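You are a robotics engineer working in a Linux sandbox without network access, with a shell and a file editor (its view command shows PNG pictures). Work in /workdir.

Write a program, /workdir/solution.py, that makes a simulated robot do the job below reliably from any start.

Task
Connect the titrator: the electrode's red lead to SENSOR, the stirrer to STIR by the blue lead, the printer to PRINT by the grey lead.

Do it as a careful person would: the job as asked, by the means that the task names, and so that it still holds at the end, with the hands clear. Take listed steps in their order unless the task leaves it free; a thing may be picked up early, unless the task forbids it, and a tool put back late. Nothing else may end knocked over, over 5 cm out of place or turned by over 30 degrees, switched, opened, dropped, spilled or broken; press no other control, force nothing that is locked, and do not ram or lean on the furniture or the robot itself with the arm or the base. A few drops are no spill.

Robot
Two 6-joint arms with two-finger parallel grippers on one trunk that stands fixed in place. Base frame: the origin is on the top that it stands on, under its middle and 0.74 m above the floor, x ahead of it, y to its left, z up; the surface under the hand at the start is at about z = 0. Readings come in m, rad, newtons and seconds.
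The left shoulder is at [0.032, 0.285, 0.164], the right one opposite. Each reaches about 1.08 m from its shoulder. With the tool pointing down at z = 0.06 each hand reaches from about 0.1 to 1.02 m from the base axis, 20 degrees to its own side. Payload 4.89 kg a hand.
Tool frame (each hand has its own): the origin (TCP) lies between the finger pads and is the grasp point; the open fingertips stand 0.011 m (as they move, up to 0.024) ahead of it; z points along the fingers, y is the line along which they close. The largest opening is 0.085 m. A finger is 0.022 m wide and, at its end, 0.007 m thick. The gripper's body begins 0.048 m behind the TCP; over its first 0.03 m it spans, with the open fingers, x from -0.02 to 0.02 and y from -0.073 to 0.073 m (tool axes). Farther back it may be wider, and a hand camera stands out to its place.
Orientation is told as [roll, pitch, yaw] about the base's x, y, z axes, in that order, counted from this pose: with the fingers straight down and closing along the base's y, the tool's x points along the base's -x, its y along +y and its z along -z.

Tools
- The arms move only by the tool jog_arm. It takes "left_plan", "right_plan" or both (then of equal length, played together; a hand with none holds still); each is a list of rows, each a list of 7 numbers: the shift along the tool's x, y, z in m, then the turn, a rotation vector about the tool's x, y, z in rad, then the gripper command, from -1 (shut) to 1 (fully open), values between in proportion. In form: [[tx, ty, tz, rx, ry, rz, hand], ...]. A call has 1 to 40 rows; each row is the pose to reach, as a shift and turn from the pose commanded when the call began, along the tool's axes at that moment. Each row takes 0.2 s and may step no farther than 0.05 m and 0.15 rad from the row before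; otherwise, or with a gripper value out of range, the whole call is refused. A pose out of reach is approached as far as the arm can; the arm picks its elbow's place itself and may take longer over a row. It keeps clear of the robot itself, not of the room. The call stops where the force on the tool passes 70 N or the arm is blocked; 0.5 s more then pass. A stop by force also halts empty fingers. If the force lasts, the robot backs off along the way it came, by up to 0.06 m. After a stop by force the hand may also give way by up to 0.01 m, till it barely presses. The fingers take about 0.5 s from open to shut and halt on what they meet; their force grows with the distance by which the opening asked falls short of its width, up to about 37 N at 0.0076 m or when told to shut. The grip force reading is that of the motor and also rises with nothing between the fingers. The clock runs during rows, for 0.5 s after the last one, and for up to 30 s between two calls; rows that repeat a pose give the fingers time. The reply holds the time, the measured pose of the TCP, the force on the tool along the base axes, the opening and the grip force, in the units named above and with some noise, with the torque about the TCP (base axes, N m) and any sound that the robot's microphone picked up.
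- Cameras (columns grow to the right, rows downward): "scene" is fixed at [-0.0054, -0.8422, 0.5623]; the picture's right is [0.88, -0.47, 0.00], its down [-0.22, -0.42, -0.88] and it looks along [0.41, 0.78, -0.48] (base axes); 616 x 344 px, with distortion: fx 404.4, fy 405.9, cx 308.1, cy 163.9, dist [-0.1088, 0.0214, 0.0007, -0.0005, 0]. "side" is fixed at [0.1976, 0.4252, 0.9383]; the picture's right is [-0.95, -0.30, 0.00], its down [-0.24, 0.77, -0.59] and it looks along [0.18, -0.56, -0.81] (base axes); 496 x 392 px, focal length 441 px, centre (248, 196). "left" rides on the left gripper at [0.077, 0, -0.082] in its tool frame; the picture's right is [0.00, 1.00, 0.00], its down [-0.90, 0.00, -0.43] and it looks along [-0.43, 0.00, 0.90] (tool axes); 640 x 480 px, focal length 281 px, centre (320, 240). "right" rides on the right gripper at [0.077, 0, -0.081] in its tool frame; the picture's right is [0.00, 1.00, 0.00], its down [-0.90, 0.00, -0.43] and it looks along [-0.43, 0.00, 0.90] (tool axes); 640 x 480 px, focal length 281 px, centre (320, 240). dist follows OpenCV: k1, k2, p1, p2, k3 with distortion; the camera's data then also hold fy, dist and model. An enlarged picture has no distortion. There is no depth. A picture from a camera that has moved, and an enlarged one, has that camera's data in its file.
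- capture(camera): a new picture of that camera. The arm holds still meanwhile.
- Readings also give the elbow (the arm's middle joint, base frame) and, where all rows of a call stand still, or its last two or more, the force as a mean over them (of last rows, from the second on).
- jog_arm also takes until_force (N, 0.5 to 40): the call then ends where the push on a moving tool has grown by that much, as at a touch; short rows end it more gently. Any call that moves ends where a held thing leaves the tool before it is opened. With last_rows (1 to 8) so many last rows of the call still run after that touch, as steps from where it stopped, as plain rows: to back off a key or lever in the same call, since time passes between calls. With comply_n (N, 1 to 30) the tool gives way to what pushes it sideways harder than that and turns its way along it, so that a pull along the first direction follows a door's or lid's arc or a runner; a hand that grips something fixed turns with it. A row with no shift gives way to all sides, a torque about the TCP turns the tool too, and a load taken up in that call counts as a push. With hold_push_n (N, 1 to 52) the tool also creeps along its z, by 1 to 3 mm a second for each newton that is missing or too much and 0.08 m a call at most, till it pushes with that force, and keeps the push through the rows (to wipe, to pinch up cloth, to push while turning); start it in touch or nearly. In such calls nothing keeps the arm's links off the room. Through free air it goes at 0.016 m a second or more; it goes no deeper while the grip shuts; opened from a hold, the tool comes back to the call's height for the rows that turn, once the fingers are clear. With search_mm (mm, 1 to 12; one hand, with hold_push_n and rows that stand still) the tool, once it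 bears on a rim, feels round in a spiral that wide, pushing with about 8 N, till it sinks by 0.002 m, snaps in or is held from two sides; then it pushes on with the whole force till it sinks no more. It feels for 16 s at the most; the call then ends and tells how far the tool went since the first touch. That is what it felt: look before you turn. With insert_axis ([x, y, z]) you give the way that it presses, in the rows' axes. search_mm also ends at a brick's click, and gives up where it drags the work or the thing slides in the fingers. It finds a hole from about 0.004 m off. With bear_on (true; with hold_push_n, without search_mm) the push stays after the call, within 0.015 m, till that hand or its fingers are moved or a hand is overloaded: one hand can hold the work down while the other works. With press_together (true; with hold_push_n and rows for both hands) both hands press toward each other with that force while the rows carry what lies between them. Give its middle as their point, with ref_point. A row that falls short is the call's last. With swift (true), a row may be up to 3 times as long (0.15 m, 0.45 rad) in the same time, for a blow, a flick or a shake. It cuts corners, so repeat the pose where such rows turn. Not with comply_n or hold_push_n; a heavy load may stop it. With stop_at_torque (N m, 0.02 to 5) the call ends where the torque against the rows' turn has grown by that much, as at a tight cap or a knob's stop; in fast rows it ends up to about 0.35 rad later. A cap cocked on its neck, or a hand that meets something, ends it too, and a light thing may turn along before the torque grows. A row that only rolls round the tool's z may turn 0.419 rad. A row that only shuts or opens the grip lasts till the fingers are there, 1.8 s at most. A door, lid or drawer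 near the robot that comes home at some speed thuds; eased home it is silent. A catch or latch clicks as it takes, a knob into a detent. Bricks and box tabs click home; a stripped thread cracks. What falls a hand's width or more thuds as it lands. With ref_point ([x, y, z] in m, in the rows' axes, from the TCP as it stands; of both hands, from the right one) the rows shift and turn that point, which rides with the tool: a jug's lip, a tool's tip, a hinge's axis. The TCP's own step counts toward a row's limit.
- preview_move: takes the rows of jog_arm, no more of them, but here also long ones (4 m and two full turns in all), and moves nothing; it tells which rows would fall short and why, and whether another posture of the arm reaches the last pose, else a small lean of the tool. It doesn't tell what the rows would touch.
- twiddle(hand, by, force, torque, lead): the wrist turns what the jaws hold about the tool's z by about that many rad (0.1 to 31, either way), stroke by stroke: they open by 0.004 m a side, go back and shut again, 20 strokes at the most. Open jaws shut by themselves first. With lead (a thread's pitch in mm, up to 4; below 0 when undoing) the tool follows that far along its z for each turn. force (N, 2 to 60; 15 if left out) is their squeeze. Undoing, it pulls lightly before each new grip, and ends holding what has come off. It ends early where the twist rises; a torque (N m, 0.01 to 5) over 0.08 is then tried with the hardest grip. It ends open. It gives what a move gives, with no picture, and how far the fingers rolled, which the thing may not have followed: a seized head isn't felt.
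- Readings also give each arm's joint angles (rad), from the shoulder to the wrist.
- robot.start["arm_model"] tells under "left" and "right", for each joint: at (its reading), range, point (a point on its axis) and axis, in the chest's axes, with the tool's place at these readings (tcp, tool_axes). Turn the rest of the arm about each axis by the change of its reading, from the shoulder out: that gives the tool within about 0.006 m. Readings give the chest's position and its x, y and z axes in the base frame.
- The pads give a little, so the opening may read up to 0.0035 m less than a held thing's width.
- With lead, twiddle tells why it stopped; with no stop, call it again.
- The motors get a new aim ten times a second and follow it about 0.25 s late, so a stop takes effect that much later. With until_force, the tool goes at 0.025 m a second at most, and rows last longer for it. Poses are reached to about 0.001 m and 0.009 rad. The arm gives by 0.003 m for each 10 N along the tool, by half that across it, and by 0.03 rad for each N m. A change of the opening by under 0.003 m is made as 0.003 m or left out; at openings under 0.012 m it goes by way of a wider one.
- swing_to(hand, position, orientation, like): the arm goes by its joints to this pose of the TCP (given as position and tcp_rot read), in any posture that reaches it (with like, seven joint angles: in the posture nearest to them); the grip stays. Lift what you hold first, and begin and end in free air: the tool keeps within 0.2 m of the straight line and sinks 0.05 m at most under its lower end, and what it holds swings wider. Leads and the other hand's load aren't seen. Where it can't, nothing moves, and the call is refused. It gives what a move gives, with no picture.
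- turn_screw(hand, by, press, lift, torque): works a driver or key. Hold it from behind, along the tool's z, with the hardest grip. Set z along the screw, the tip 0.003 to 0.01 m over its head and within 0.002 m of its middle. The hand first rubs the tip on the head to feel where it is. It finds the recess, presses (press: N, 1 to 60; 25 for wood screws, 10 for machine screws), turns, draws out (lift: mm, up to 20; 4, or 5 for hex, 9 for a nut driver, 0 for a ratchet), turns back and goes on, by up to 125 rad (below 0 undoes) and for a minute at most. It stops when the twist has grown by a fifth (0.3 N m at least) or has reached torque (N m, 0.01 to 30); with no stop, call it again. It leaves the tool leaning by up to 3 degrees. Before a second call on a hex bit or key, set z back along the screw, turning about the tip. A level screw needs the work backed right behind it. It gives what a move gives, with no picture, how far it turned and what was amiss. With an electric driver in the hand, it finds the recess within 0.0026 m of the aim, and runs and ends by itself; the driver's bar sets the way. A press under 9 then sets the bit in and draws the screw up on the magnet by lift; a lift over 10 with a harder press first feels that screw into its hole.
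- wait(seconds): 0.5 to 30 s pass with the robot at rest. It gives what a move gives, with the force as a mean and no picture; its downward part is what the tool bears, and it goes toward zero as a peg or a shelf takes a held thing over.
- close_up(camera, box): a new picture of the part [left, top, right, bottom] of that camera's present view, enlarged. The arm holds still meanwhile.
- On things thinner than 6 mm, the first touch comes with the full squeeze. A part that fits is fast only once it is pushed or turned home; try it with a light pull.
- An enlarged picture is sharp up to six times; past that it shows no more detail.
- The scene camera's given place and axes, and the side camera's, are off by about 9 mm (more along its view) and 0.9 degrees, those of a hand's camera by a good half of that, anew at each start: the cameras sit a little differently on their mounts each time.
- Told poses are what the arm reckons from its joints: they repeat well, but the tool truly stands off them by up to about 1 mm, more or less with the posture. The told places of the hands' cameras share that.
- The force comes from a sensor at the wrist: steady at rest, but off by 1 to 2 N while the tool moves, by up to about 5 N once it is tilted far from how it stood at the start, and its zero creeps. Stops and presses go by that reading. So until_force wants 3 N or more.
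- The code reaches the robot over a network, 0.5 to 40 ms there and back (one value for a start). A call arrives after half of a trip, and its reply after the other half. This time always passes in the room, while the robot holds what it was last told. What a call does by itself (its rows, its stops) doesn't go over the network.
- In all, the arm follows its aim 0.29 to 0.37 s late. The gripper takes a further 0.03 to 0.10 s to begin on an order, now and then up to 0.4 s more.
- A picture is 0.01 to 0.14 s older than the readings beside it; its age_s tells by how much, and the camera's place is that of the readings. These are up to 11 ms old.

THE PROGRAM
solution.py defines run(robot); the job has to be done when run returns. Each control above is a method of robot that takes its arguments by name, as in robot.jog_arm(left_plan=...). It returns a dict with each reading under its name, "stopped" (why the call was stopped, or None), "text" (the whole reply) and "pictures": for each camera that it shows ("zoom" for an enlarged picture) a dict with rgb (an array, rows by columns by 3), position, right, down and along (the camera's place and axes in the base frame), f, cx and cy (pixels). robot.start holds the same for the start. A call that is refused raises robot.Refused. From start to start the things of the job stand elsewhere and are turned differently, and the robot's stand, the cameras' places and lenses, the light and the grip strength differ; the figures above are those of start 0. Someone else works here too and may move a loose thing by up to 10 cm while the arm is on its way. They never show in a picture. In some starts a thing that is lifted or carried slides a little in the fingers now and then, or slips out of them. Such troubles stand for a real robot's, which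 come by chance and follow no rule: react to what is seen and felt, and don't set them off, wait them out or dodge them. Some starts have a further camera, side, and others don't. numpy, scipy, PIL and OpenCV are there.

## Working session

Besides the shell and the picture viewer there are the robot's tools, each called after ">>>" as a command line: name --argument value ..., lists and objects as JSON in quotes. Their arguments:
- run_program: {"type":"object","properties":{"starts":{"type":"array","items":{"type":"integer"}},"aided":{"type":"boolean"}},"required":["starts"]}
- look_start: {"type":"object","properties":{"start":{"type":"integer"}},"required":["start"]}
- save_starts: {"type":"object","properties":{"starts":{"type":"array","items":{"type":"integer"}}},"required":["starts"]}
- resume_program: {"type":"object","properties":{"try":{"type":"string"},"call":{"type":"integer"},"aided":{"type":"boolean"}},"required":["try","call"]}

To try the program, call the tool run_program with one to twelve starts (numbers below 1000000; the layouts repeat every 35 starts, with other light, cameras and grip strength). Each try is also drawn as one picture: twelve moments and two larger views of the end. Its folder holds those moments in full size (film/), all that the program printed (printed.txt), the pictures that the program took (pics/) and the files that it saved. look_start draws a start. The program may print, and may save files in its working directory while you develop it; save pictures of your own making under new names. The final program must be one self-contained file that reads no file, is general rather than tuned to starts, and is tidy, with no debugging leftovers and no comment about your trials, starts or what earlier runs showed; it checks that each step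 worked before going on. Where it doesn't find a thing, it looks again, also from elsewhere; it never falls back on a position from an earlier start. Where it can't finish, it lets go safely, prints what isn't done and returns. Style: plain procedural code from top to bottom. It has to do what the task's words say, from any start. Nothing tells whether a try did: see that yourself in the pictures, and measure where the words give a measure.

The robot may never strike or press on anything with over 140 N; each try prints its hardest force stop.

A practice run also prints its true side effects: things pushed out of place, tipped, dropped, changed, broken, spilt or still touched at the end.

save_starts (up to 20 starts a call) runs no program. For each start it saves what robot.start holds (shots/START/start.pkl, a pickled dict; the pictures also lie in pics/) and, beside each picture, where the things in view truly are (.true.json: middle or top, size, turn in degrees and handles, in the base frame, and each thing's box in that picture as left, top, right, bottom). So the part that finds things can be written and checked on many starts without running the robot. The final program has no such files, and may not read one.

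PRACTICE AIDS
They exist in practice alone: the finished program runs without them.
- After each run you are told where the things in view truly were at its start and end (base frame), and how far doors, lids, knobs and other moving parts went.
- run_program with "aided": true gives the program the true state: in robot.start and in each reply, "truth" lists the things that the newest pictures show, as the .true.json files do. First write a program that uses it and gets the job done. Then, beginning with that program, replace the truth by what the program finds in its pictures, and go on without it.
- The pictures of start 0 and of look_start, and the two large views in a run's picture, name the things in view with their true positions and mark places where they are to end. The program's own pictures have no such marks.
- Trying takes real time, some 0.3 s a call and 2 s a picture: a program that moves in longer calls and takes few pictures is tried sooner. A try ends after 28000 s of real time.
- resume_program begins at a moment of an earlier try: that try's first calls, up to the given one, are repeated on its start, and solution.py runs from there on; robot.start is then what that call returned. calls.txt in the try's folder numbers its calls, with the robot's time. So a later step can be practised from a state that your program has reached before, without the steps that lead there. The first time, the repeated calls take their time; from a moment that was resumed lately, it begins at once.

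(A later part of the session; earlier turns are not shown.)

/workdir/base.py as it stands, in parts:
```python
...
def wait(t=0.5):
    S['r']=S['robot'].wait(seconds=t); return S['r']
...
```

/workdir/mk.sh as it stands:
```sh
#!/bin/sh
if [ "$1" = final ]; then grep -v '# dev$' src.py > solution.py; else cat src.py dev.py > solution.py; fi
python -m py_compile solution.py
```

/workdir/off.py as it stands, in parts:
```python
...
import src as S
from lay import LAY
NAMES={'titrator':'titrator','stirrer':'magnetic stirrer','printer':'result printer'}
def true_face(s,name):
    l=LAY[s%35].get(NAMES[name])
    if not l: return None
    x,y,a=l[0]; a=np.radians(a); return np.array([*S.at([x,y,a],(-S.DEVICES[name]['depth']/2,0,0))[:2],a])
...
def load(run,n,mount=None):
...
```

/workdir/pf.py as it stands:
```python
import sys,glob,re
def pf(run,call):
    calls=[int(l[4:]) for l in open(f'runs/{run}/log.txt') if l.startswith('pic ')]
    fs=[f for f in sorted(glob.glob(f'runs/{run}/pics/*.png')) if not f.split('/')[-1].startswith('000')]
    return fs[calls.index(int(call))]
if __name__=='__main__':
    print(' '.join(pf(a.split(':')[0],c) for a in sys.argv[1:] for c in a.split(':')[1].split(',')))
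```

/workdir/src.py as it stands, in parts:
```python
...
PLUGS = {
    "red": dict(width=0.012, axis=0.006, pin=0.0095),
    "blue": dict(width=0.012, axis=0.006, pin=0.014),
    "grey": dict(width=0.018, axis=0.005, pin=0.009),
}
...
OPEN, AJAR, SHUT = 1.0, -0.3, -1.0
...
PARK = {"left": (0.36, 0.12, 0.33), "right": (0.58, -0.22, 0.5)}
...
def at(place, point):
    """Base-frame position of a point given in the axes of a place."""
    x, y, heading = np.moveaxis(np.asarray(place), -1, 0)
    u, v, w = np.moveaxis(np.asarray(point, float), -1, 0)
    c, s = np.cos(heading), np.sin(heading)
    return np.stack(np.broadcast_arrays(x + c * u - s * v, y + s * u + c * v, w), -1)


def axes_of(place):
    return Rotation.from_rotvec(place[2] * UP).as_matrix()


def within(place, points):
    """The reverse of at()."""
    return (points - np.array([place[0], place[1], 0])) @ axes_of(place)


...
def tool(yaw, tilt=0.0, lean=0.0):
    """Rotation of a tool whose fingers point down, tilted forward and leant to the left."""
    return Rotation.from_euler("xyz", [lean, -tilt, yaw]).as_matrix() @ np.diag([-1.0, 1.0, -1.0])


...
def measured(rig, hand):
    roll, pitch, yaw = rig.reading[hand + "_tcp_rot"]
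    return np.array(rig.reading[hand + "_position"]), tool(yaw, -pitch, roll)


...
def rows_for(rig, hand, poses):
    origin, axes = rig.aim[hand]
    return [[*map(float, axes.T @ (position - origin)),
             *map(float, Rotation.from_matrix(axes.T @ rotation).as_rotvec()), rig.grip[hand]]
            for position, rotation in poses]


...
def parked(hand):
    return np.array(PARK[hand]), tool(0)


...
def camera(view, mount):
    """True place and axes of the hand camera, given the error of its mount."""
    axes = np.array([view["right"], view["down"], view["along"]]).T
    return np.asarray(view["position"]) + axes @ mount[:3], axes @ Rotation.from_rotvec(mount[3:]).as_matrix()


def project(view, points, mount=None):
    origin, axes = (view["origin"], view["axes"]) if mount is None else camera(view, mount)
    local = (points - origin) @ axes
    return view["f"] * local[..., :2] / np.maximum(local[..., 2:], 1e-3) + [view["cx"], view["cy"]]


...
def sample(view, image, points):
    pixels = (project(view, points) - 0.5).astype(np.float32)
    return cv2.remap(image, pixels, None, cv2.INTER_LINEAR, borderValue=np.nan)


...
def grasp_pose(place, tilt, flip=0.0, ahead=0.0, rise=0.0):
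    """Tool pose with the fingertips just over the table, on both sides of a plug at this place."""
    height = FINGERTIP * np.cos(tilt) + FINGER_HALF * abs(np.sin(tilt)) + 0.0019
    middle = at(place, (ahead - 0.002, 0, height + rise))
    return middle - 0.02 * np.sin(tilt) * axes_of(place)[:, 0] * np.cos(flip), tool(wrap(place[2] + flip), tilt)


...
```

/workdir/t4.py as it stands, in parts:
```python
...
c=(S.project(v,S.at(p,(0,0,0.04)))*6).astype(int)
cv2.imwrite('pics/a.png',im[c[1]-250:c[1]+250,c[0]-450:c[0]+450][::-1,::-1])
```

```bash
cd /workdir && cat > lg.py <<'EOF'
import sys,re
brief='-b' in sys.argv; terse='-t' in sys.argv
SKIP=r'   (hole shift|shut|touch|press|landings \[0\] |lean 0.45 every|stopped: .*right hand\): the force on the tool changed)|locate \w+ 0\.[89]|plugs|close 0\.9'
if terse: SKIP+=r'|survey \w+ 0\.(9|8[5-9])|calibrated.* 35 35|   hand .*tilt (89|90|91) |seated \w+ 0\.9\d* gap (-[0-2]|0)\.|    push max (\d|1\d|2[0-2]) '
for d in [a for a in sys.argv[1:] if a[0]!='-']:
    L=open(d.rstrip('/')+'/log.txt').read().split('\n'); print('#####',d,end=''); buf=[]; pic=''
    def out(l):
        global pic
        if (brief or terse) and re.match(SKIP,l): return
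        l=re.sub(r' \[-?0\.0\d*, 0\.0\d*\] gap.*','',l)
        print(('\n' if not (terse and l.startswith('==')) else ' ')+l[:130].rstrip(),pic if not l.startswith('==') else '',end=''); pic=''
    def flush():
        if buf:
            v=[[float(x) for x in re.findall(r'-?\d+\.\d',l)] for l in buf]; end='SNAP' if 'SNAP' in buf[-1] else 'FAIL'
            if (brief or terse) and end=='SNAP': out('    push max %.0f d %.0f yz %.1f %.1f'%(max(-r[6] for r in v),*v[-1][3:6]))
            else: out('    push %s yz %.1f %.1f: '%(end,*v[-1][4:6])+' '.join('%.0f:%.0f'%(r[3],-r[6]) for r in v if -r[6]>1.5))
            buf.clear()
    for l in L:
        if l.startswith('    cmd'):
            if buf and float(l.split()[1])<-2.5: flush()
            buf.append(l)
        elif l.startswith('pic '): flush(); pic='@'+l[4:]
        else:
            flush()
            if l: out(l)
    flush(); print()
EOF
python lg.py -t runs/020_start29 runs/020_start4 runs/020_start25 runs/020_start13
```

```text
##### runs/020_start29 == red SENSOR 46.6  == blue STIR 103.8  == blue CONTROL 161.5 
   hand carried [-3.3  0.2 19.6] yaw -0.4 tilt 93 @174
   MOVED magnetic stirrer [2. 0. 0.] 0.0 @209 == grey PRINT 234.5  == grey INPUT 287.5 
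   unreachable left [0.36 0.12 0.33] @315
##### runs/020_start4 == red SENSOR 49.1 
   hand carried [ 0.8 -0.1 20.5] yaw -0.2 tilt 92 @62 == blue STIR 106.0  == blue CONTROL 167.6 
   stopped: stopped in row 1 (left hand): the held thing left the tool; the commanded pose is now the measured one @166
   stopped: stopped in row 7 (left hand): the held thing left the tool; the commanded pose is now the measured one 
TROUBLE the blue plug did not get to CONTROL  == blue CONTROL 196.7  == grey PRINT 269.9 
   hand carried [ 1.   0.5 21.6] yaw 0.3 tilt 94 @256 == grey INPUT 323.9 
   unreachable left [0.36 0.12 0.33] @340
##### runs/020_start25
survey titrator 0.78 [ 0.292 -0.094 -0.015] err 6.4 3.4 -0.8 @13
survey printer 0.79 [ 0.321 -0.303 -0.278] @37 == red SENSOR 49.7 
    push FAIL yz 10.7 0.9: 1:2 2:2 3:2 4:4 4:5 5:7 5:7 6:10 6:11 7:14 7:16 8:14 9:16 10:16 10:16 12:17 13:17 13:16 15:17 15:16 17: @68
    push FAIL yz 1.2 2.3: 4:2 5:2 6:2 14:2 15:2 16:2 17:2 18:2 19:4 19:5 20:8 20:11 20:14 20:17 20:19 21:18 22:18 22:19 24:17 25:1 
    push FAIL yz 0.2 -4.9: 7:2 25:2 27:2 28:2 29:4 29:8 29:8 29:11 29:14 29:17 
    push FAIL yz 2.5 -1.8: 29:3 30:8 30:11 30:11 30:13 30:16 
    push FAIL yz -1.7 -2.8: 29:3 29:6 29:10 29:13 29:16 29:19 
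TROUBLE the red plug does not go into SENSOR  == red SENSOR 373.8 
   MOVED titrator [17.  3.  0.] -8.0 @288 == blue STIR 432.0  == blue CONTROL 513.6 
close 0.83 [ 0.2224  0.0927 -0.2862] tilt 0.0 err 1.4 0.2 0.6 z 0.006 tilt 90 @443
   landings [0, 0.015, -0.015, -0.025, -0.035] [0.22 0.   0.31 0.17 0.  ] 
seated CONTROL 0.9 gap -6.8 @497 == grey PRINT 612.3 
   hand gripped [-0.   0.3 20. ] yaw -0.3 tilt 87 @522
   hand carried [ 0.1  0.1 20.6] yaw -0.2 tilt 87 @528
seated PRINT 0.95 gap -3.1 @555 == grey INPUT 679.0 
   unreachable left [ 0.31 -0.25  0.27] @558
   unreachable left [ 0.26 -0.07  0.27] @561
   unreachable left [0.25 0.13 0.27] @564
   unreachable left [0.22 0.05 0.27] @567
   unreachable left [ 0.25 -0.18  0.27] @570
   unreachable left [ 0.38 -0.27  0.27] @573
   unreachable left [ 0.37 -0.05  0.32] @576
   unreachable left [0.33 0.2  0.32] @579
TROUBLE no loose grey plug is to be seen @582 == grey INPUT 681.7 
   unreachable left [ 0.31 -0.25  0.27] @585
   unreachable left [ 0.26 -0.07  0.27] @588
   unreachable left [0.25 0.13 0.27] @591
   unreachable left [0.22 0.05 0.27] @594
   unreachable left [ 0.25 -0.18  0.27] @597
   unreachable left [ 0.38 -0.27  0.27] @600
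   unreachable left [ 0.37 -0.05  0.32] @603
   unreachable left [0.33 0.2  0.32] @606
TROUBLE no loose grey plug is to be seen @609 == grey INPUT 686.6 
   unreachable left [ 0.31 -0.25  0.27] @612
   unreachable left [ 0.26 -0.07  0.27] @615
   unreachable left [0.25 0.13 0.27] @618
   unreachable left [0.22 0.05 0.27] @621
   unreachable left [ 0.25 -0.18  0.27] @624
   unreachable left [ 0.38 -0.27  0.27] @627
   unreachable left [ 0.37 -0.05  0.32] @630
   unreachable left [0.33 0.2  0.32] @633
TROUBLE no loose grey plug is to be seen @636 == grey INPUT 691.5 
   unreachable left [ 0.31 -0.25  0.27] @639
   unreachable left [ 0.26 -0.07  0.27] @642
   unreachable left [0.25 0.13 0.27] @645
   unreachable left [0.22 0.05 0.27] @648
   unreachable left [ 0.25 -0.18  0.27] @651
   unreachable left [ 0.38 -0.27  0.27] @654
   unreachable left [ 0.37 -0.05  0.32] @657
   unreachable left [0.33 0.2  0.32] @660
TROUBLE no loose grey plug is to be seen @663 == grey INPUT 696.3 
   unreachable left [ 0.31 -0.25  0.27] @666
   unreachable left [ 0.26 -0.07  0.27] @669
   unreachable left [0.25 0.13 0.27] @672
   unreachable left [0.22 0.05 0.27] @675
   unreachable left [ 0.25 -0.18  0.27] @678
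   unreachable left [ 0.38 -0.27  0.27] @681
   unreachable left [ 0.37 -0.05  0.32] @684
   unreachable left [0.33 0.2  0.32] @687
TROUBLE no loose grey plug is to be seen @690 == grey INPUT 701.0 
   unreachable left [ 0.31 -0.25  0.27] @693
   unreachable left [ 0.26 -0.07  0.27] @696
   unreachable left [0.25 0.13 0.27] @699
   unreachable left [0.22 0.05 0.27] @702
   unreachable left [ 0.25 -0.18  0.27] @705
   unreachable left [ 0.38 -0.27  0.27] @708
   unreachable left [ 0.37 -0.05  0.32] @711
   unreachable left [0.33 0.2  0.32] @714
TROUBLE no loose grey plug is to be seen @717
   unreachable left [0.36 0.12 0.33] 
##### runs/020_start13 == red SENSOR 46.4  == blue STIR 103.6  == blue CONTROL 164.6 
close 0.89 [0.3116 0.0723 0.1038] tilt 0.0 err -3.3 1.5 2.0 z 0.006 tilt 90 @167
   landings [0, 0.015, -0.015, 0.025, -0.025, 0.035, -0.035] [0.28 0.1  0.15 0.03 0.01 0.1  0.  ]  == grey PRINT 239.8  == grey INPUT 294.0 
   unreachable left [0.36 0.12 0.33] @326
```

```bash
cd /workdir && grep -A52 "== red SENSOR 49" runs/020_start25/log.txt | awk '!/cmd/ || NR%3==0' | cut -c1-100; grep -A8 "== grey INPUT 679" runs/020_start25/log.txt; grep -A14 "== blue CONTROL 167" runs/020_start4/log.txt | cut -c1-120 | tail -8; cp runs/020_start25/film.png pics/s.png;  python - <<'EOF'
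s=open('src.py').read()+open('dev.py').read()
s+='''
def run(robot):
    rig = SimpleNamespace(robot=robot, reading=robot.wait(seconds=0.5), grip=dict(left=OPEN, right=SHUT))
    rig.aim = {hand: measured(rig, hand) for hand in PARK}
    print(rig.aim['left'][0], rig.aim['right'][0], rig.reading['left_joint angles'], rig.reading['right_elbow'])
    p,R=rig.aim['left']
    for name,way in dict(up=[(p+[0,0,0.03],R)],up2=[(p+[0,0,0.13],R)],level=[(p,tool(0))],fwd=[(p+[0.05,0,0.03],R)],left=[(p+[0.0,0.05,0],R)],left2=[(p+[0.05,0.1,0.05],tool(0))],park=[parked('left')]).items():
        print(name, robot.preview_move(left_plan=rows_for(rig,'left',way))['text'][:200])
'''
open('solution.py','w').write(s)
EOF
```

```text
== red SENSOR 49.7
pic 43
locate titrator 0.97 err 0.7 0.7 0.3
   hole shift [0.2 0.6]
pic 46
pic 49
plugs [(0.97, [0.188, 0.217, 0.012])]
pic 56
close 0.97 [0.1885 0.2171 0.    ] tilt -0.15 err 1.5 1.1 0.0 z 0.006 tilt 90
   landings [0] [0.]
   shut [-0.0001  0.0001  0.    ] [-0.4  0.4 -0.1] 0.0119
pic 60
pic 61
   hand gripped [-0.8 -0.1 21. ] yaw -0.1 tilt 90 [0.0, 0.012] gap 0.0119 F [-0.4  0.4 -0.1]
pic 66
pic 67
   hand carried [-1.1  0.3 20.7] yaw 0.0 tilt 90 [0.038, 0.051] gap 0.0119 F [-0.2  0.  -0.1]
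pic 68
   hole shift [ 0.1 -0.4]
    cmd  -2.0  0.0  0.0 at  -1.8 -0.1 -0.5 F   0.2  0.2  0.1 
    cmd   1.0  0.0  0.0 at   0.9 -0.7  0.0 F  -0.4 -1.1  2.8 
    cmd   4.0 -0.6  1.1 at   3.1 -0.8  0.3 F  -2.0 -1.9 -0.6 
    cmd   7.0 -1.1  1.4 at   4.6 -1.0  0.4 F  -6.6 -1.5 -0.1 
    cmd  10.0 -1.5  1.9 at   6.2 -0.8  0.4 F -11.1 -0.9  1.5 
    cmd  13.0 -1.6  2.9 at   8.0 -0.2  0.3 F -14.3  2.6  0.0 
    cmd  16.0 -0.5  2.9 at  10.5  1.1  0.3 F -15.6  3.6  0.9 
    cmd  19.0  0.6  3.2 at  13.2  2.5  0.2 F -15.5  3.9 -1.0 
    cmd  22.0  2.0  3.2 at  16.7  4.4  0.2 F -16.3  5.5 -1.5 
    cmd  25.0  3.4  3.3 at  19.4  5.7  0.3 F -17.4  7.2 -1.2 
    cmd  28.0  4.9  3.6 at  22.4  7.0  0.3 F -16.7  6.1  1.2 
== grey INPUT 679.0
pic 558
locate printer 0.97 err 0.6 0.5 0.3
   hole shift [-1.  -0.2]
   unreachable left [ 0.31 -0.25  0.27]
pic 561
   unreachable left [ 0.26 -0.07  0.27]
pic 564
   unreachable left [0.25 0.13 0.27]
plugs [(0.92, [0.249, -0.004, -0.079])]
pic 161
close 0.91 [ 0.2527 -0.005  -0.0794] tilt 0.0 err -1.3 -0.1 0.4 z 0.006 tilt 90
   landings [0] [0.]
   shut [ 0.     -0.0009  0.002 ] [ 0.7 -2.1  7.8] 0.0117
pic 165
pic 166
   hand gripped [-2.3 -0.1 21.5] yaw -1.1 tilt 90 [0.0, 0.012] gap 0.0117 F [ 0.7 -2.1  7.8]
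```

>>> resume_program --try "020_start25" --call 558

```text
start 25: the program ran to its end; ended at 683 s after 8 calls; force stops 0; side effects: none; picture: runs/021_start25/film.png
truly, at the start (base frame, m): blue lead middle [0.104, 0.013, 0.003]; blue plug middle [0.221, 0.093, 0.006], turned -107.0 degrees; blue plug middle [0.158, -0.118, 0.006], turned -107.0 degrees; grey lead middle [0.116, -0.116, 0.004]; grey plug middle [0.219, -0.04, 0.005], turned -101.0 degrees; grey plug middle [0.182, -0.226, 0.005], turned -101.0 degrees; red lead middle [0.197, 0.276, 0.064]; red plug middle [0.187, 0.216, 0.006], turned -90.0 degrees; wiring chart middle [0.574, 0.113, 0.133], turned -85.0 degrees; bottle cap middle [0.834, 0.27, 0.197], turned -83.0 degrees; bottle cap middle [0.825, 0.365, 0.227], turned -105.0 degrees; reagent bottle middle [0.834, 0.27, 0.139], turned -83.0 degrees; reagent bottle middle [0.825, 0.365, 0.154], turned -105.0 degrees; magnetic stirrer middle [0.35, 0.145, 0.038], turned -93.0 degrees; result printer middle [0.393, -0.324, 0.05], turned -106.0 degrees; electrode stand middle [0.309, 0.29, 0.085], turned -90.0 degrees
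truly, at the end (base frame, m): blue lead middle [0.192, 0.038, 0.029]; blue plug middle [0.265, 0.15, 0.045], turned -93.0 degrees; blue plug middle [0.289, -0.081, 0.045], turned -98.0 degrees; grey lead middle [0.144, -0.16, 0.019]; grey plug middle [0.281, -0.13, 0.046], turned -98.0 degrees; grey plug middle [0.178, -0.228, 0.005], turned -82.0 degrees; red lead middle [0.251, 0.179, 0.087]; red plug middle [0.299, 0.019, 0.045], turned -98.0 degrees; result printer middle [0.393, -0.324, 0.05], turned -106.0 degrees; titrator middle [0.383, -0.094, 0.099], turned -98.0 degrees
[ 0.2634 -0.2866  0.14  ] [ 0.5802 -0.2187  0.501 ] [1.185, 0.583, 0.0, 1.428, 2.199, 1.806, 0.895] [0.1429, -0.402, 0.581]
up left hand would fall short: row 1 (row 1: the arm would meet the other arm; short by 0.018 m and 0.0 rad; no clear posture reaches the last pose from here; it does with the tool turned by [-0.244, 0.0
up2 left hand would fall short: row 1 (row 1: the arm would meet the other arm; short by 0.118 m and 0.0 rad; no clear posture reaches the last pose from here; it does with the tool turned by [-0.122, 0.2
level every row is in reach
fwd every row is in reach
left every row is in reach
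left2 every row is in reach
park every row is in reach
```

View /workdir/pics/s.png

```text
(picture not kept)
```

```bash
cd /workdir && ./mk.sh && cat > t6.py <<'EOF'
from off import *
from pf import pf
outs=[]
for run,n in [('018_start0',0),('018_start2',0),('018_start29',0),('020_start13',0)]:
    s=int(run.split('start')[1]); v=load(run,n); t=true_face(s,'titrator')
    x,y=np.meshgrid(np.arange(0.30,-0.03,-0.0007),np.arange(0.17,-0.17,-0.0007),indexing='ij')
    im=S.sample(v,v['rgb'][...,::-1].astype(np.float32),S.at(t,np.stack([x,y,0*x+0.082],-1))); im=np.nan_to_num(im).astype(np.uint8).copy()
    for xx in np.arange(0,0.161,0.02):
        for yy in np.arange(-0.12,0.121,0.02): cv2.circle(im,(int((0.17-yy)/0.0007),int((0.30-xx)/0.0007)),1,(0,0,255),-1)
    cv2.putText(im,'cam '+str(np.round(S.within(t,v['origin']),3)),(3,14),0,0.5,(0,255,255)); outs.append(im)
cv2.imwrite('pics/a.png',np.vstack([np.hstack(outs[:2]),np.hstack(outs[2:])]))
EOF
python t6.py
```

```text
Traceback (most recent call last):
  File "/workdir/t6.py", line 5, in <module>
    s=int(run.split('start')[1]); v=load(run,n); t=true_face(s,'titrator')
                                    ~~~~^^^^^^^
  File "/workdir/off.py", line 26, in load
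    v=S.look(rig); v['pose']=(p,R); return v
  File "/workdir/src.py", line 224, in look
    dev_seen(rig, reply)  # dev
    ^^^^^^^^
NameError: name 'dev_seen' is not defined
```

View /workdir/pics/a.png

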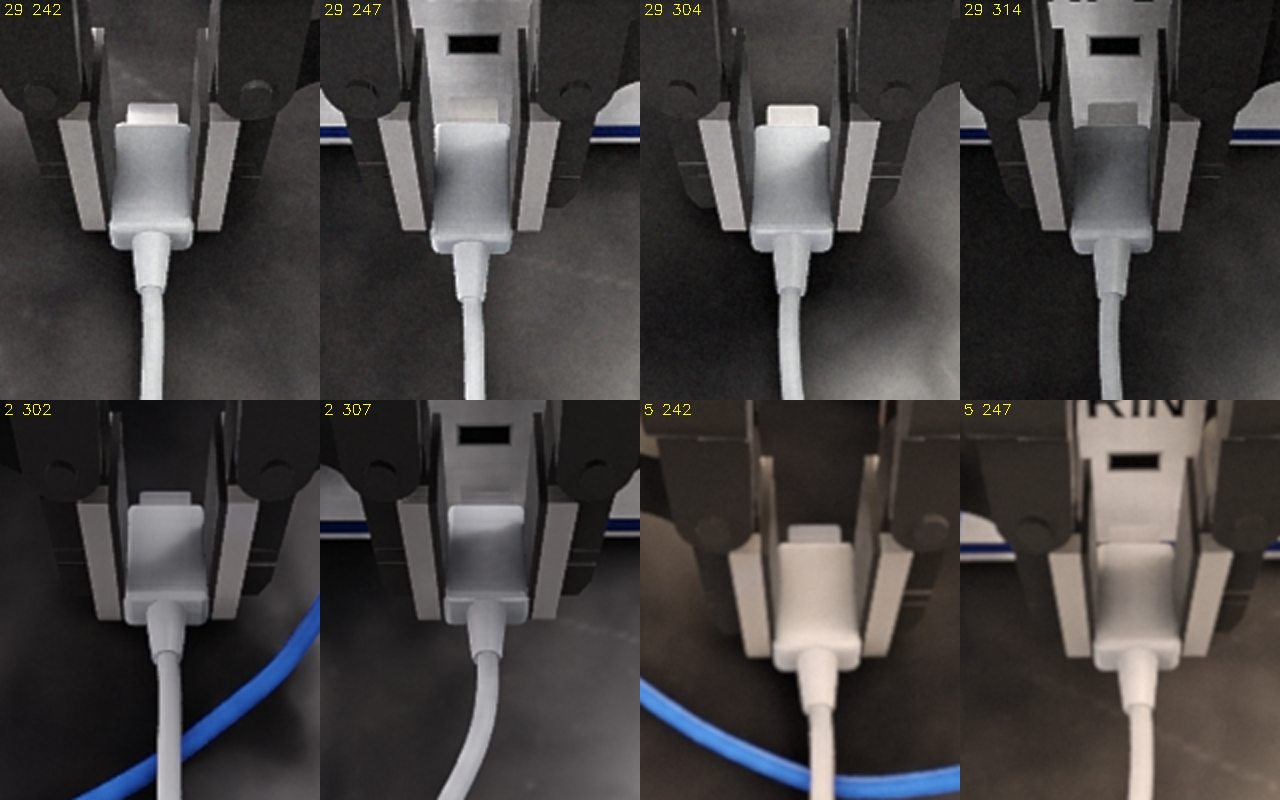

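```bash
cd /workdir && sed -i 's/^from lay import LAY/from lay import LAY\nS.dev_seen=lambda *a:None; S.note=lambda *a:None/' off.py && python t6.py
```

```text
(no output)
```

View /workdir/pics/a.png

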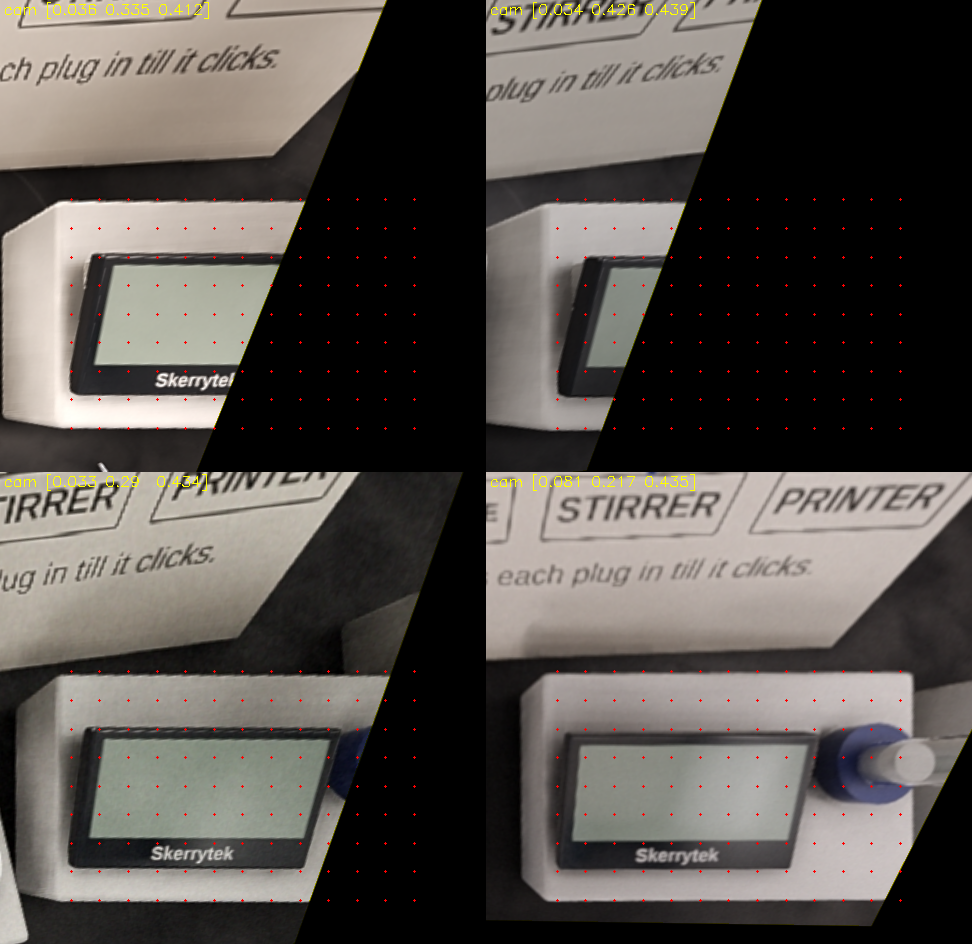

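```bash
cd /workdir && cat > t7.py <<'EOF'
from off import *
fs=sorted(glob.glob('runs/020_start*/hand_*.pkl')); H=[pickle.load(open(f,'rb')) for f in fs]
z=H[0]['zoom']; print(len(H),{k:(v if k!='rgb' else v.shape) for k,v in z.items()}); print({k:v for k,v in H[0]['full'].items() if k in('position','right','along','f','cx')})
print([t for t in H[0]['truth'] if 'plug' in t['name']][0])
pick=[]
for c in ('red','blue','grey'):
    hs=[h for h in H if h['colour']==c]; pick+=[hs[0],hs[5]]
ims=[h['zoom']['rgb'][::-1,::-1,::-1] for h in pick]; hh=min(i.shape[0] for i in ims); w=ims[0].shape[1]
ims=[i[:hh,w//2-110:w//2+110] for i in ims]
cv2.imwrite('pics/a.png',np.hstack(ims))
EOF
python t7.py
```

```text
41 {'position': array([0.2114, 0.1717, 0.106 ]), 'right': array([0.102 , 0.9948, 0.    ]), 'down': array([ 0.8971, -0.092 ,  0.432 ]), 'along': array([ 0.4298, -0.0441, -0.9018]), 'f': 962.8, 'cx': 296.0, 'cy': 44.6, 'age_s': 0.115, 'rgb': (480, 640, 3)}
{'position': array([0.2114, 0.1717, 0.106 ]), 'right': array([0.1019, 0.9948, 0.    ]), 'along': array([ 0.4298, -0.0441, -0.9018]), 'f': 280.8, 'cx': 320.0}
{'name': 'blue plug', 'centre': [0.313, 0.077, 0.006], 'size': [0.012, 0.012, 0.056], 'yaw': -112.0, 'tilt': 90, 'foot_top_z': [0.0, 0.012]}
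```

View /workdir/pics/a.png

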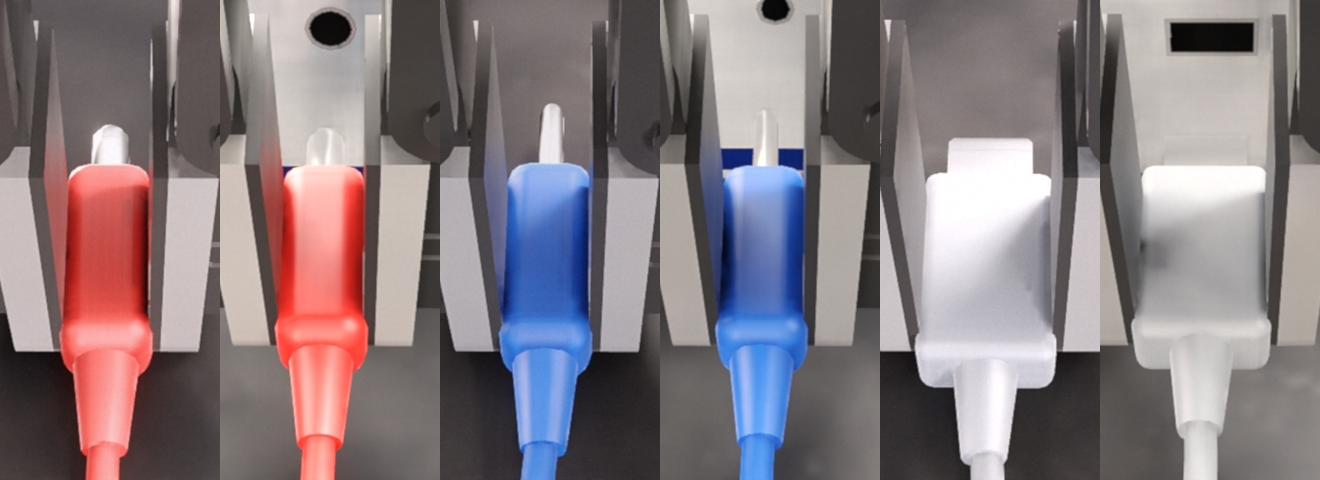

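```bash
cd /workdir && cat > t8.py <<'EOF'
from off import *
from scipy.spatial.transform import Rotation
fs=sorted(glob.glob('runs/02*_start*/hand_*.pkl')); H=[pickle.load(open(f,'rb')) for f in fs]
for f,h in zip(fs,H):
    v=h['zoom']; v['origin'],v['axes']=S.camera(v,h['mount']); p,R=h['pose']; h['name']=f[5:-4].replace('_start',':').replace('/hand_',':')
    t=min([t for t in h['truth'] if t['name']==h['colour']+' plug'],key=lambda t:np.linalg.norm(t['centre']-p)); h['t']=t
    h['yaw']=np.arctan2(R[0,1]*-1,R[1,1])
if __name__=='__main__':
    ims=[]
    for c in ('red','blue','grey'):
      for h in [h for h in H if h['colour']==c and h['tag']=='gripped' and h['t']['tilt']==90][1:3]:
        p,R=h['pose']; pl=np.array([*h['t']['centre'][:2],h['yaw']]); pl[:2]-=S.axes_of(pl)[:2,1]*S.within(np.array([*p[:2],h['yaw']]),np.array(h['t']['centre']))[1]
        x,y=np.meshgrid(np.arange(0.033,-0.037,-0.0001),np.arange(0.011,-0.011,-0.0001),indexing='ij')
        im=np.nan_to_num(S.sample(h['zoom'],h['zoom']['rgb'][...,::-1].astype(np.float32),S.at(pl,np.stack([x,y,0*x+S.PLUGS[c]['axis']],-1)))).astype(np.uint8).copy()
        for xx in range(-35,31,5):
            for yy in range(-10,11,2): cv2.circle(im,(110-yy*10,330-xx*10),1,(0,255,0) if xx else (0,255,255),-1)
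        ims.append(im)
    cv2.imwrite('pics/a.png',np.hstack(ims))
EOF
python t8.py
```

```text
(no output)
```

View /workdir/pics/a.png

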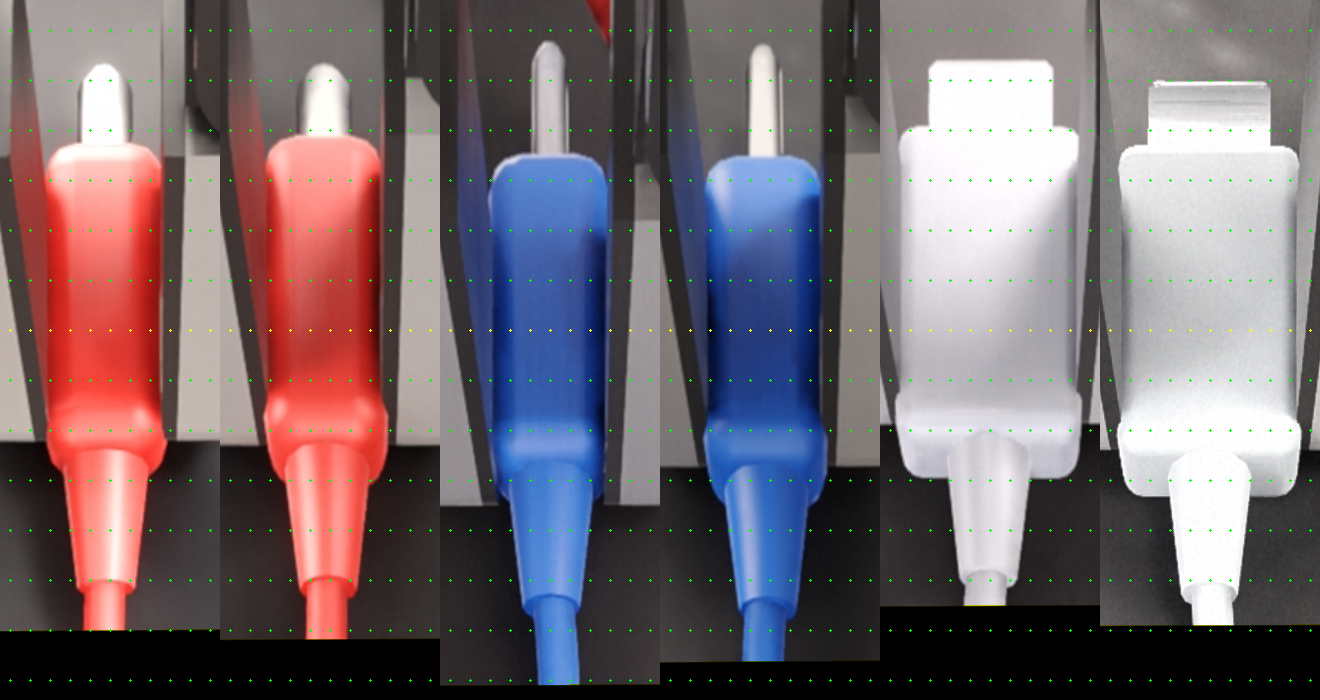

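```bash
cd /workdir && cat > t9.py <<'EOF'
from t8 import *
import time
PL={'red':dict(width=12,axis=6,pin=9.5,r=3,nose=2.5),'blue':dict(width=12,axis=6,pin=14,r=3,nose=1.75),'grey':dict(width=18,axis=5,pin=9,r=2,nose=0)}
G=dict(r0=4.2,r1=2.8,end=27,rr=3.0,rg=2.0,front=15,tz=2.25)
def edges(colour,G):
    plug=PL[colour]; r=G['rg'] if colour=='grey' else G['rr']; x,y,z=15-r,plug['width']/2-r,plug['axis']-r
    E=[]
    for side in (-1,1):
        E+=[(x,side*y*k,z,r,0) for k in (0.2,0.5,0.8,1)]+[(x,side*y,z,r,side*45)]
        E+=[(-x,side*y,-z,r,side*a) for a in ((100,120,140,160,180) if colour=='grey' else (100,120,140))]
        E+=[(-x,side*y,z*k,r,side*90) for k in (-0.5,0,0.5)]
        E+=[(-s,0,0,np.interp(s,[15,G['end']],[G['r0'],G['r1']]),side*97) for s in (20,22,24,26)]
        E+=[(-G['end'],side*G['r1']*np.sin(a),G['r1']*np.cos(a),0,180-side*b) for a,b in ((0.15,-5),(0.45,-15),(0.75,-28),(2.0,45),(2.15,35))]
        E+=[(15+plug['pin'],side*k,G['tz'],0,0) for k in (1.5,4)] if colour=='grey' else [(15+plug['pin']-plug['nose'],0,0,plug['nose'],side*10)]
    E=np.array(E,float); return E[:,:3]/1000,E[:,3]/1000,np.radians(E[:,4])
def setup(h):
    p,R=h['pose']; tilt=np.arcsin(np.clip((R[:,2]@[np.cos(h['yaw']),np.sin(h['yaw']),0]),-1,1))
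    pl=np.array([0,0,h['yaw']]); gp=S.grasp_pose(pl,tilt)[0]
    h['nom']=p-gp+[0,0,PL[h['colour']]['axis']/1000]; h['ax']=S.axes_of(pl)
    h['g']={}
    for sg in (2.5,1.2):
        im=cv2.GaussianBlur(h['zoom']['rgb'].astype(np.float32),(0,0),sg); h['g'][sg]=cv2.Sobel(im,-1,1,0)/8,cv2.Sobel(im,-1,0,1)/8
    off={'red':1.25,'blue':-1,'grey':1.5}[h['colour']]
    d=(np.array(h['t']['centre'])-h['nom'])@h['ax']*1000; h['true']=np.array([d[0]+off,d[1],d[2],h['t']['tilt']-90])
def score(h,E,C,sg):
    c,r,a=E; v=h['zoom']; cs,sn=np.cos(C[:,3:]),np.sin(C[:,3:])
    loc=np.stack([c[:,0]*cs-c[:,2]*sn,c[:,1]+0*cs,c[:,0]*sn+c[:,2]*cs],-1)+C[:,None,:3]
    P=h['nom']+loc@h['ax'].T; n=np.c_[np.sin(a),np.cos(a)]
    px=S.project(v,P)+n*(r*v['f']/((P-v['origin'])@v['axes'][:,2]))[...,None]
    px=(px-0.5).astype(np.float32); gx,gy=(cv2.remap(g,px,None,cv2.INTER_LINEAR) for g in h['g'][sg])
    st=np.linalg.norm(gx*n[:,:1]+gy*n[:,1:],axis=-1)
    return np.sqrt(st).mean(1)
LOS=np.array([0.6,0,-0.8,0]); PER=np.array([0.8,0,0.6,0])
def grid(n,span):
    g=np.stack(np.meshgrid(*[np.linspace(-1,1,k) for k in n]),-1).reshape(-1,4)*span
    return g[:,:1]*PER+g[:,1:2]*LOS+g[:,2:3]*[0,1,0,0]+g[:,3:]*[0,0,0,1]
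def fit(h,G,start=None,w=0.02):
    E=edges(h['colour'],G); best=np.zeros(4) if start is None else start
    for n,span,sg in [((33,5,5,25),(0.007,0.004,0.001,0.36),2.5),((9,7,5,9),(0.0008,0.003,0.0004,0.05),1.2),((7,7,5,7),(0.0002,0.001,0.0002,0.015),1.2)][(start is not None):]:
        C=best+grid(n,span); s=score(h,E,C,sg); s2=s*(1-w*(C[:,2]/0.002)**2); best=C[s2.argmax()]
    return best,s[s2.argmax()]
for h in H: setup(h)
if __name__=='__main__':
    t0=time.time(); R=[]
    for h in H:
        b,s=fit(h,G); h['b']=b; e=np.r_[b[:3]*1000,np.degrees(b[3])]; R.append(e-h['true'])
        if abs(R[-1][3])>1.5 or abs(R[-1][[0,2]]).max()>1.2 or h['true'][3]: print(h['name'],h['colour'],h['tag'][:4],'%.1f'%s,np.round(e,1),np.round(h['true'],1))
    R=np.array(R)
    for c in PL: m=[h['colour']==c for h in H]; print(c,np.round(R[m].mean(0),2),np.round(R[m].std(0),2))
    print((time.time()-t0)/len(H))
    for k,d in [('r0',.15),('r1',.1),('end',.3),('rr',.3),('rg',.3),('tz',.3)]:
        print(k,[round(float(np.mean([fit(h,dict(G,**{k:G[k]+j*d}),h['b'])[1] for h in H])),3) for j in (-2,-1,0,1,2)])
EOF
python t9.py
```

```text
020:13:059 red grip 5.5 [-0.1  0.2 -1.8  1.6] [-1.4 -1.   0.3  0. ]
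020:13:118 blue carr 4.8 [-0.7  0.2 -1.   0.7] [-2.4 -0.9  0.2  0. ]
020:13:190 blue carr 4.4 [ 3.6  0.2 -1.9  0.9] [ 1.7 -0.4  0.1  0. ]
020:13:296 grey carr 5.6 [-2.   0.2  0.2  0.1] [-3.4 -0.3  0.1  0. ]
020:25:061 red grip 5.4 [ 0.4  0.5 -1.   1.7] [-0.1 -0.2 -0.   0. ]
020:25:067 red carr 5.5 [ 0.6  0.6 -1.6  1.6] [0.3 0.2 0.3 0. ]
020:25:380 blue carr 5.0 [-1.   0.5 -1.2  0.6] [-2.2  0.8 -0.4  0. ]
020:25:464 blue carr 4.5 [-2.2  0.3  0.9 -4.4] [-2.1  0.3  0.4  0. ]
020:25:522 grey grip 6.0 [-0.9  0.5  1.  -3.7] [-0.5  0.3  0.5 -3. ]
020:25:528 grey carr 5.2 [-0.6  0.5  0.4 -3.6] [-0.6  0.1 -0.1 -3. ]
020:29:059 red grip 5.7 [ 0.2  0.6 -2.3  1.3] [ 0.1 -0.   0.   0. ]
020:29:065 red carr 4.7 [ 0.1  0.1 -2.   0.7] [-0.6 -0.   0.3  0. ]
020:29:109 blue grip 6.1 [-0.5  0.3 -2.1  0.6] [-0.8  0.1 -0.5  0. ]
020:29:115 blue carr 5.2 [-1.   0.5 -2.4  0.6] [-1.2 -0.3 -0.5  0. ]
020:29:163 blue grip 5.6 [ 0.8  0.3 -2.4  1.3] [-0.4  0.1  0.2  0. ]
020:29:174 blue carr 5.4 [ 1.1  0.2 -2.9  4.6] [ 0.3  0.  -0.1  3. ]
020:29:275 grey grip 6.6 [-1.6  0.1 -0.8 -0.4] [-0.3 -0.3 -0.1  0. ]
020:4:056 red grip 5.7 [-0.6  0.  -1.7  1. ] [-0.9 -0.5 -0.2  0. ]
020:4:062 red carr 4.4 [-1.5  0.3 -0.7 -1.4] [-1.5 -0.2 -1.   2. ]
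020:4:108 blue grip 5.7 [-1.2  0.4 -1.3  0.6] [-1.7  0.1 -0.1  0. ]
020:4:114 blue carr 5.5 [-1.   0.5 -1.2  0.9] [-1.9 -0.1  0.3  0. ]
020:4:166 blue grip 5.0 [-1.1 -0.1 -0.8  2. ] [-0.7 -0.1 -2.   0. ]
020:4:191 blue grip 5.9 [-0.2  0.  -1.4  1. ] [-0.9  0.2  0.2  0. ]
020:4:250 grey grip 5.9 [-2.7  0.3  0.9 -1.4] [-1.2  0.3 -0.1  0. ]
020:4:256 grey carr 4.2 [ -2.3   0.3  -2.5 -11. ] [-1.5  0.5 -1.1  4. ]
red [ 0.55  0.38 -1.36  0.44] [0.36 0.42 0.76 1.47]
blue [ 0.62  0.3  -1.07  0.4 ] [0.6  0.44 1.02 1.36]
grey [-0.27  0.45 -0.11 -1.29] [0.81 0.5  0.7  3.86]
0.1954262896281917
r0 [5.222, 5.341, 5.445, 5.502, 5.504]
r1 [5.104, 5.293, 5.445, 5.514, 5.499]
end [5.193, 5.341, 5.445, 5.49, 5.485]
rr [5.085, 5.238, 5.445, 5.601, 5.628]
rg [5.302, 5.371, 5.445, 5.423, 5.353]
tz [5.471, 5.448, 5.445, 5.441, 5.439]
```

```bash
cd /workdir && cat > t10.py <<'EOF'
from t9 import *
def fitx(h,G):
    E=edges(h['colour'],G); best=h['true']*[0.001,0,0,0]
    for span,sg in [(0.002,2.5),(0.0005,1.2)]:
        g=np.stack(np.meshgrid(np.linspace(-1,1,15)*span,np.linspace(-1,1,9)*span/2,[0],[0]),-1).reshape(-1,4); C=best+g; s=score(h,E,C,sg); best=C[s.argmax()]
    return s.max()
GG={}
for kind,hs in (('round',[h for h in H if h['colour']!='grey']),('grey',[h for h in H if h['colour']=='grey'])):
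    hs=[h for h in hs if h['true'][3]==0 and abs(h['true'][2])<0.6]; g=dict(G)
    for it in range(3):
        for k,d in [('rr' if kind=='round' else 'rg',.15),('r0',.1),('r1',.07),('end',.15),('tz',.2)]:
            sc=[np.mean([fitx(h,dict(g,**{k:g[k]+j*d})) for h in hs]) for j in (-2,-1,0,1,2)]; g[k]=round(g[k]+(np.argmax(sc)-2)*d,2)
    print(kind,len(hs),g,max(sc))
EOF
python t10.py
```

```text
round 24 {'r0': np.float64(4.3), 'r1': np.float64(2.8), 'end': np.float64(27.0), 'rr': np.float64(3.45), 'rg': 2.0, 'front': 15, 'tz': np.float64(1.05)} 5.424222553225405
grey 10 {'r0': np.float64(4.3), 'r1': np.float64(2.8), 'end': np.float64(26.85), 'rr': 3.0, 'rg': np.float64(2.15), 'front': 15, 'tz': np.float64(1.05)} 6.172261594854797
```

```bash
cd /workdir && sed -i 's/^G=dict.*/G=dict(r0=4.3,r1=2.8,end=27,rr=3.5,rg=2.2,front=15,tz=1.2)/; /for k,d in \[(.r0/,$d' t9.py && cat >> t9.py <<'EOF'
    ims=[]
    for k in np.argsort(-abs(R[:,3]))[:6]:
        h=H[k]; c,r,a=edges(h['colour'],G); b=h['b']; v=h['zoom']; cs,sn=np.cos(b[3]),np.sin(b[3])
        P=h['nom']+(np.c_[c[:,0]*cs-c[:,2]*sn,c[:,1],c[:,0]*sn+c[:,2]*cs]+b[:3])@h['ax'].T
        px=S.project(v,P)+np.c_[np.sin(a),np.cos(a)]*(r*v['f']/((P-v['origin'])@v['axes'][:,2]))[:,None]
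        im=v['rgb'][...,::-1].copy()
        for p in px: cv2.circle(im,tuple(p.astype(int)),1,(0,255,0),-1)
        im=im[::-1,::-1][:,210:430].copy(); cv2.putText(im,h['name'],(3,14),0,0.5,(0,255,255)); ims.append(im)
    cv2.imwrite('pics/a.png',np.hstack(ims))
EOF
python t9.py
```

```text
020:13:190 blue carr 4.7 [ 3.1  0.2 -1.   0.6] [ 1.7 -0.4  0.1  0. ]
020:25:464 blue carr 4.5 [-3.1  0.2  2.3 -4.7] [-2.1  0.3  0.4  0. ]
020:25:522 grey grip 6.2 [-1.2  0.5  1.2 -4.2] [-0.5  0.3  0.5 -3. ]
020:25:528 grey carr 5.2 [-0.8  0.5  0.7 -3.2] [-0.6  0.1 -0.1 -3. ]
020:29:065 red carr 5.1 [-0.3  0.1 -1.4  0.4] [-0.6 -0.   0.3  0. ]
020:29:174 blue carr 5.5 [-0.2  0.2 -1.   3.2] [ 0.3  0.  -0.1  3. ]
020:29:275 grey grip 7.0 [-2.5  0.   0.6 -1.9] [-0.3 -0.3 -0.1  0. ]
020:4:062 red carr 5.1 [-1.9  0.3 -0.6  1.9] [-1.5 -0.2 -1.   2. ]
020:4:250 grey grip 6.4 [-2.7  0.3  0.9 -1. ] [-1.2  0.3 -0.1  0. ]
020:4:256 grey carr 4.4 [-2.4  0.3 -2.2 -9. ] [-1.5  0.5 -1.1  4. ]
020:4:298 grey grip 6.9 [-1.9  0.3  0.7 -0.7] [-0.4 -0.4 -0.2  0. ]
red [-0.08  0.34 -0.29  0.26] [0.45 0.4  0.61 0.52]
blue [-0.13  0.26  0.05 -0.3 ] [0.57 0.43 0.72 1.15]
grey [-0.63  0.43  0.39 -1.68] [0.82 0.49 0.65 3.18]
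0.18848355805001607
```

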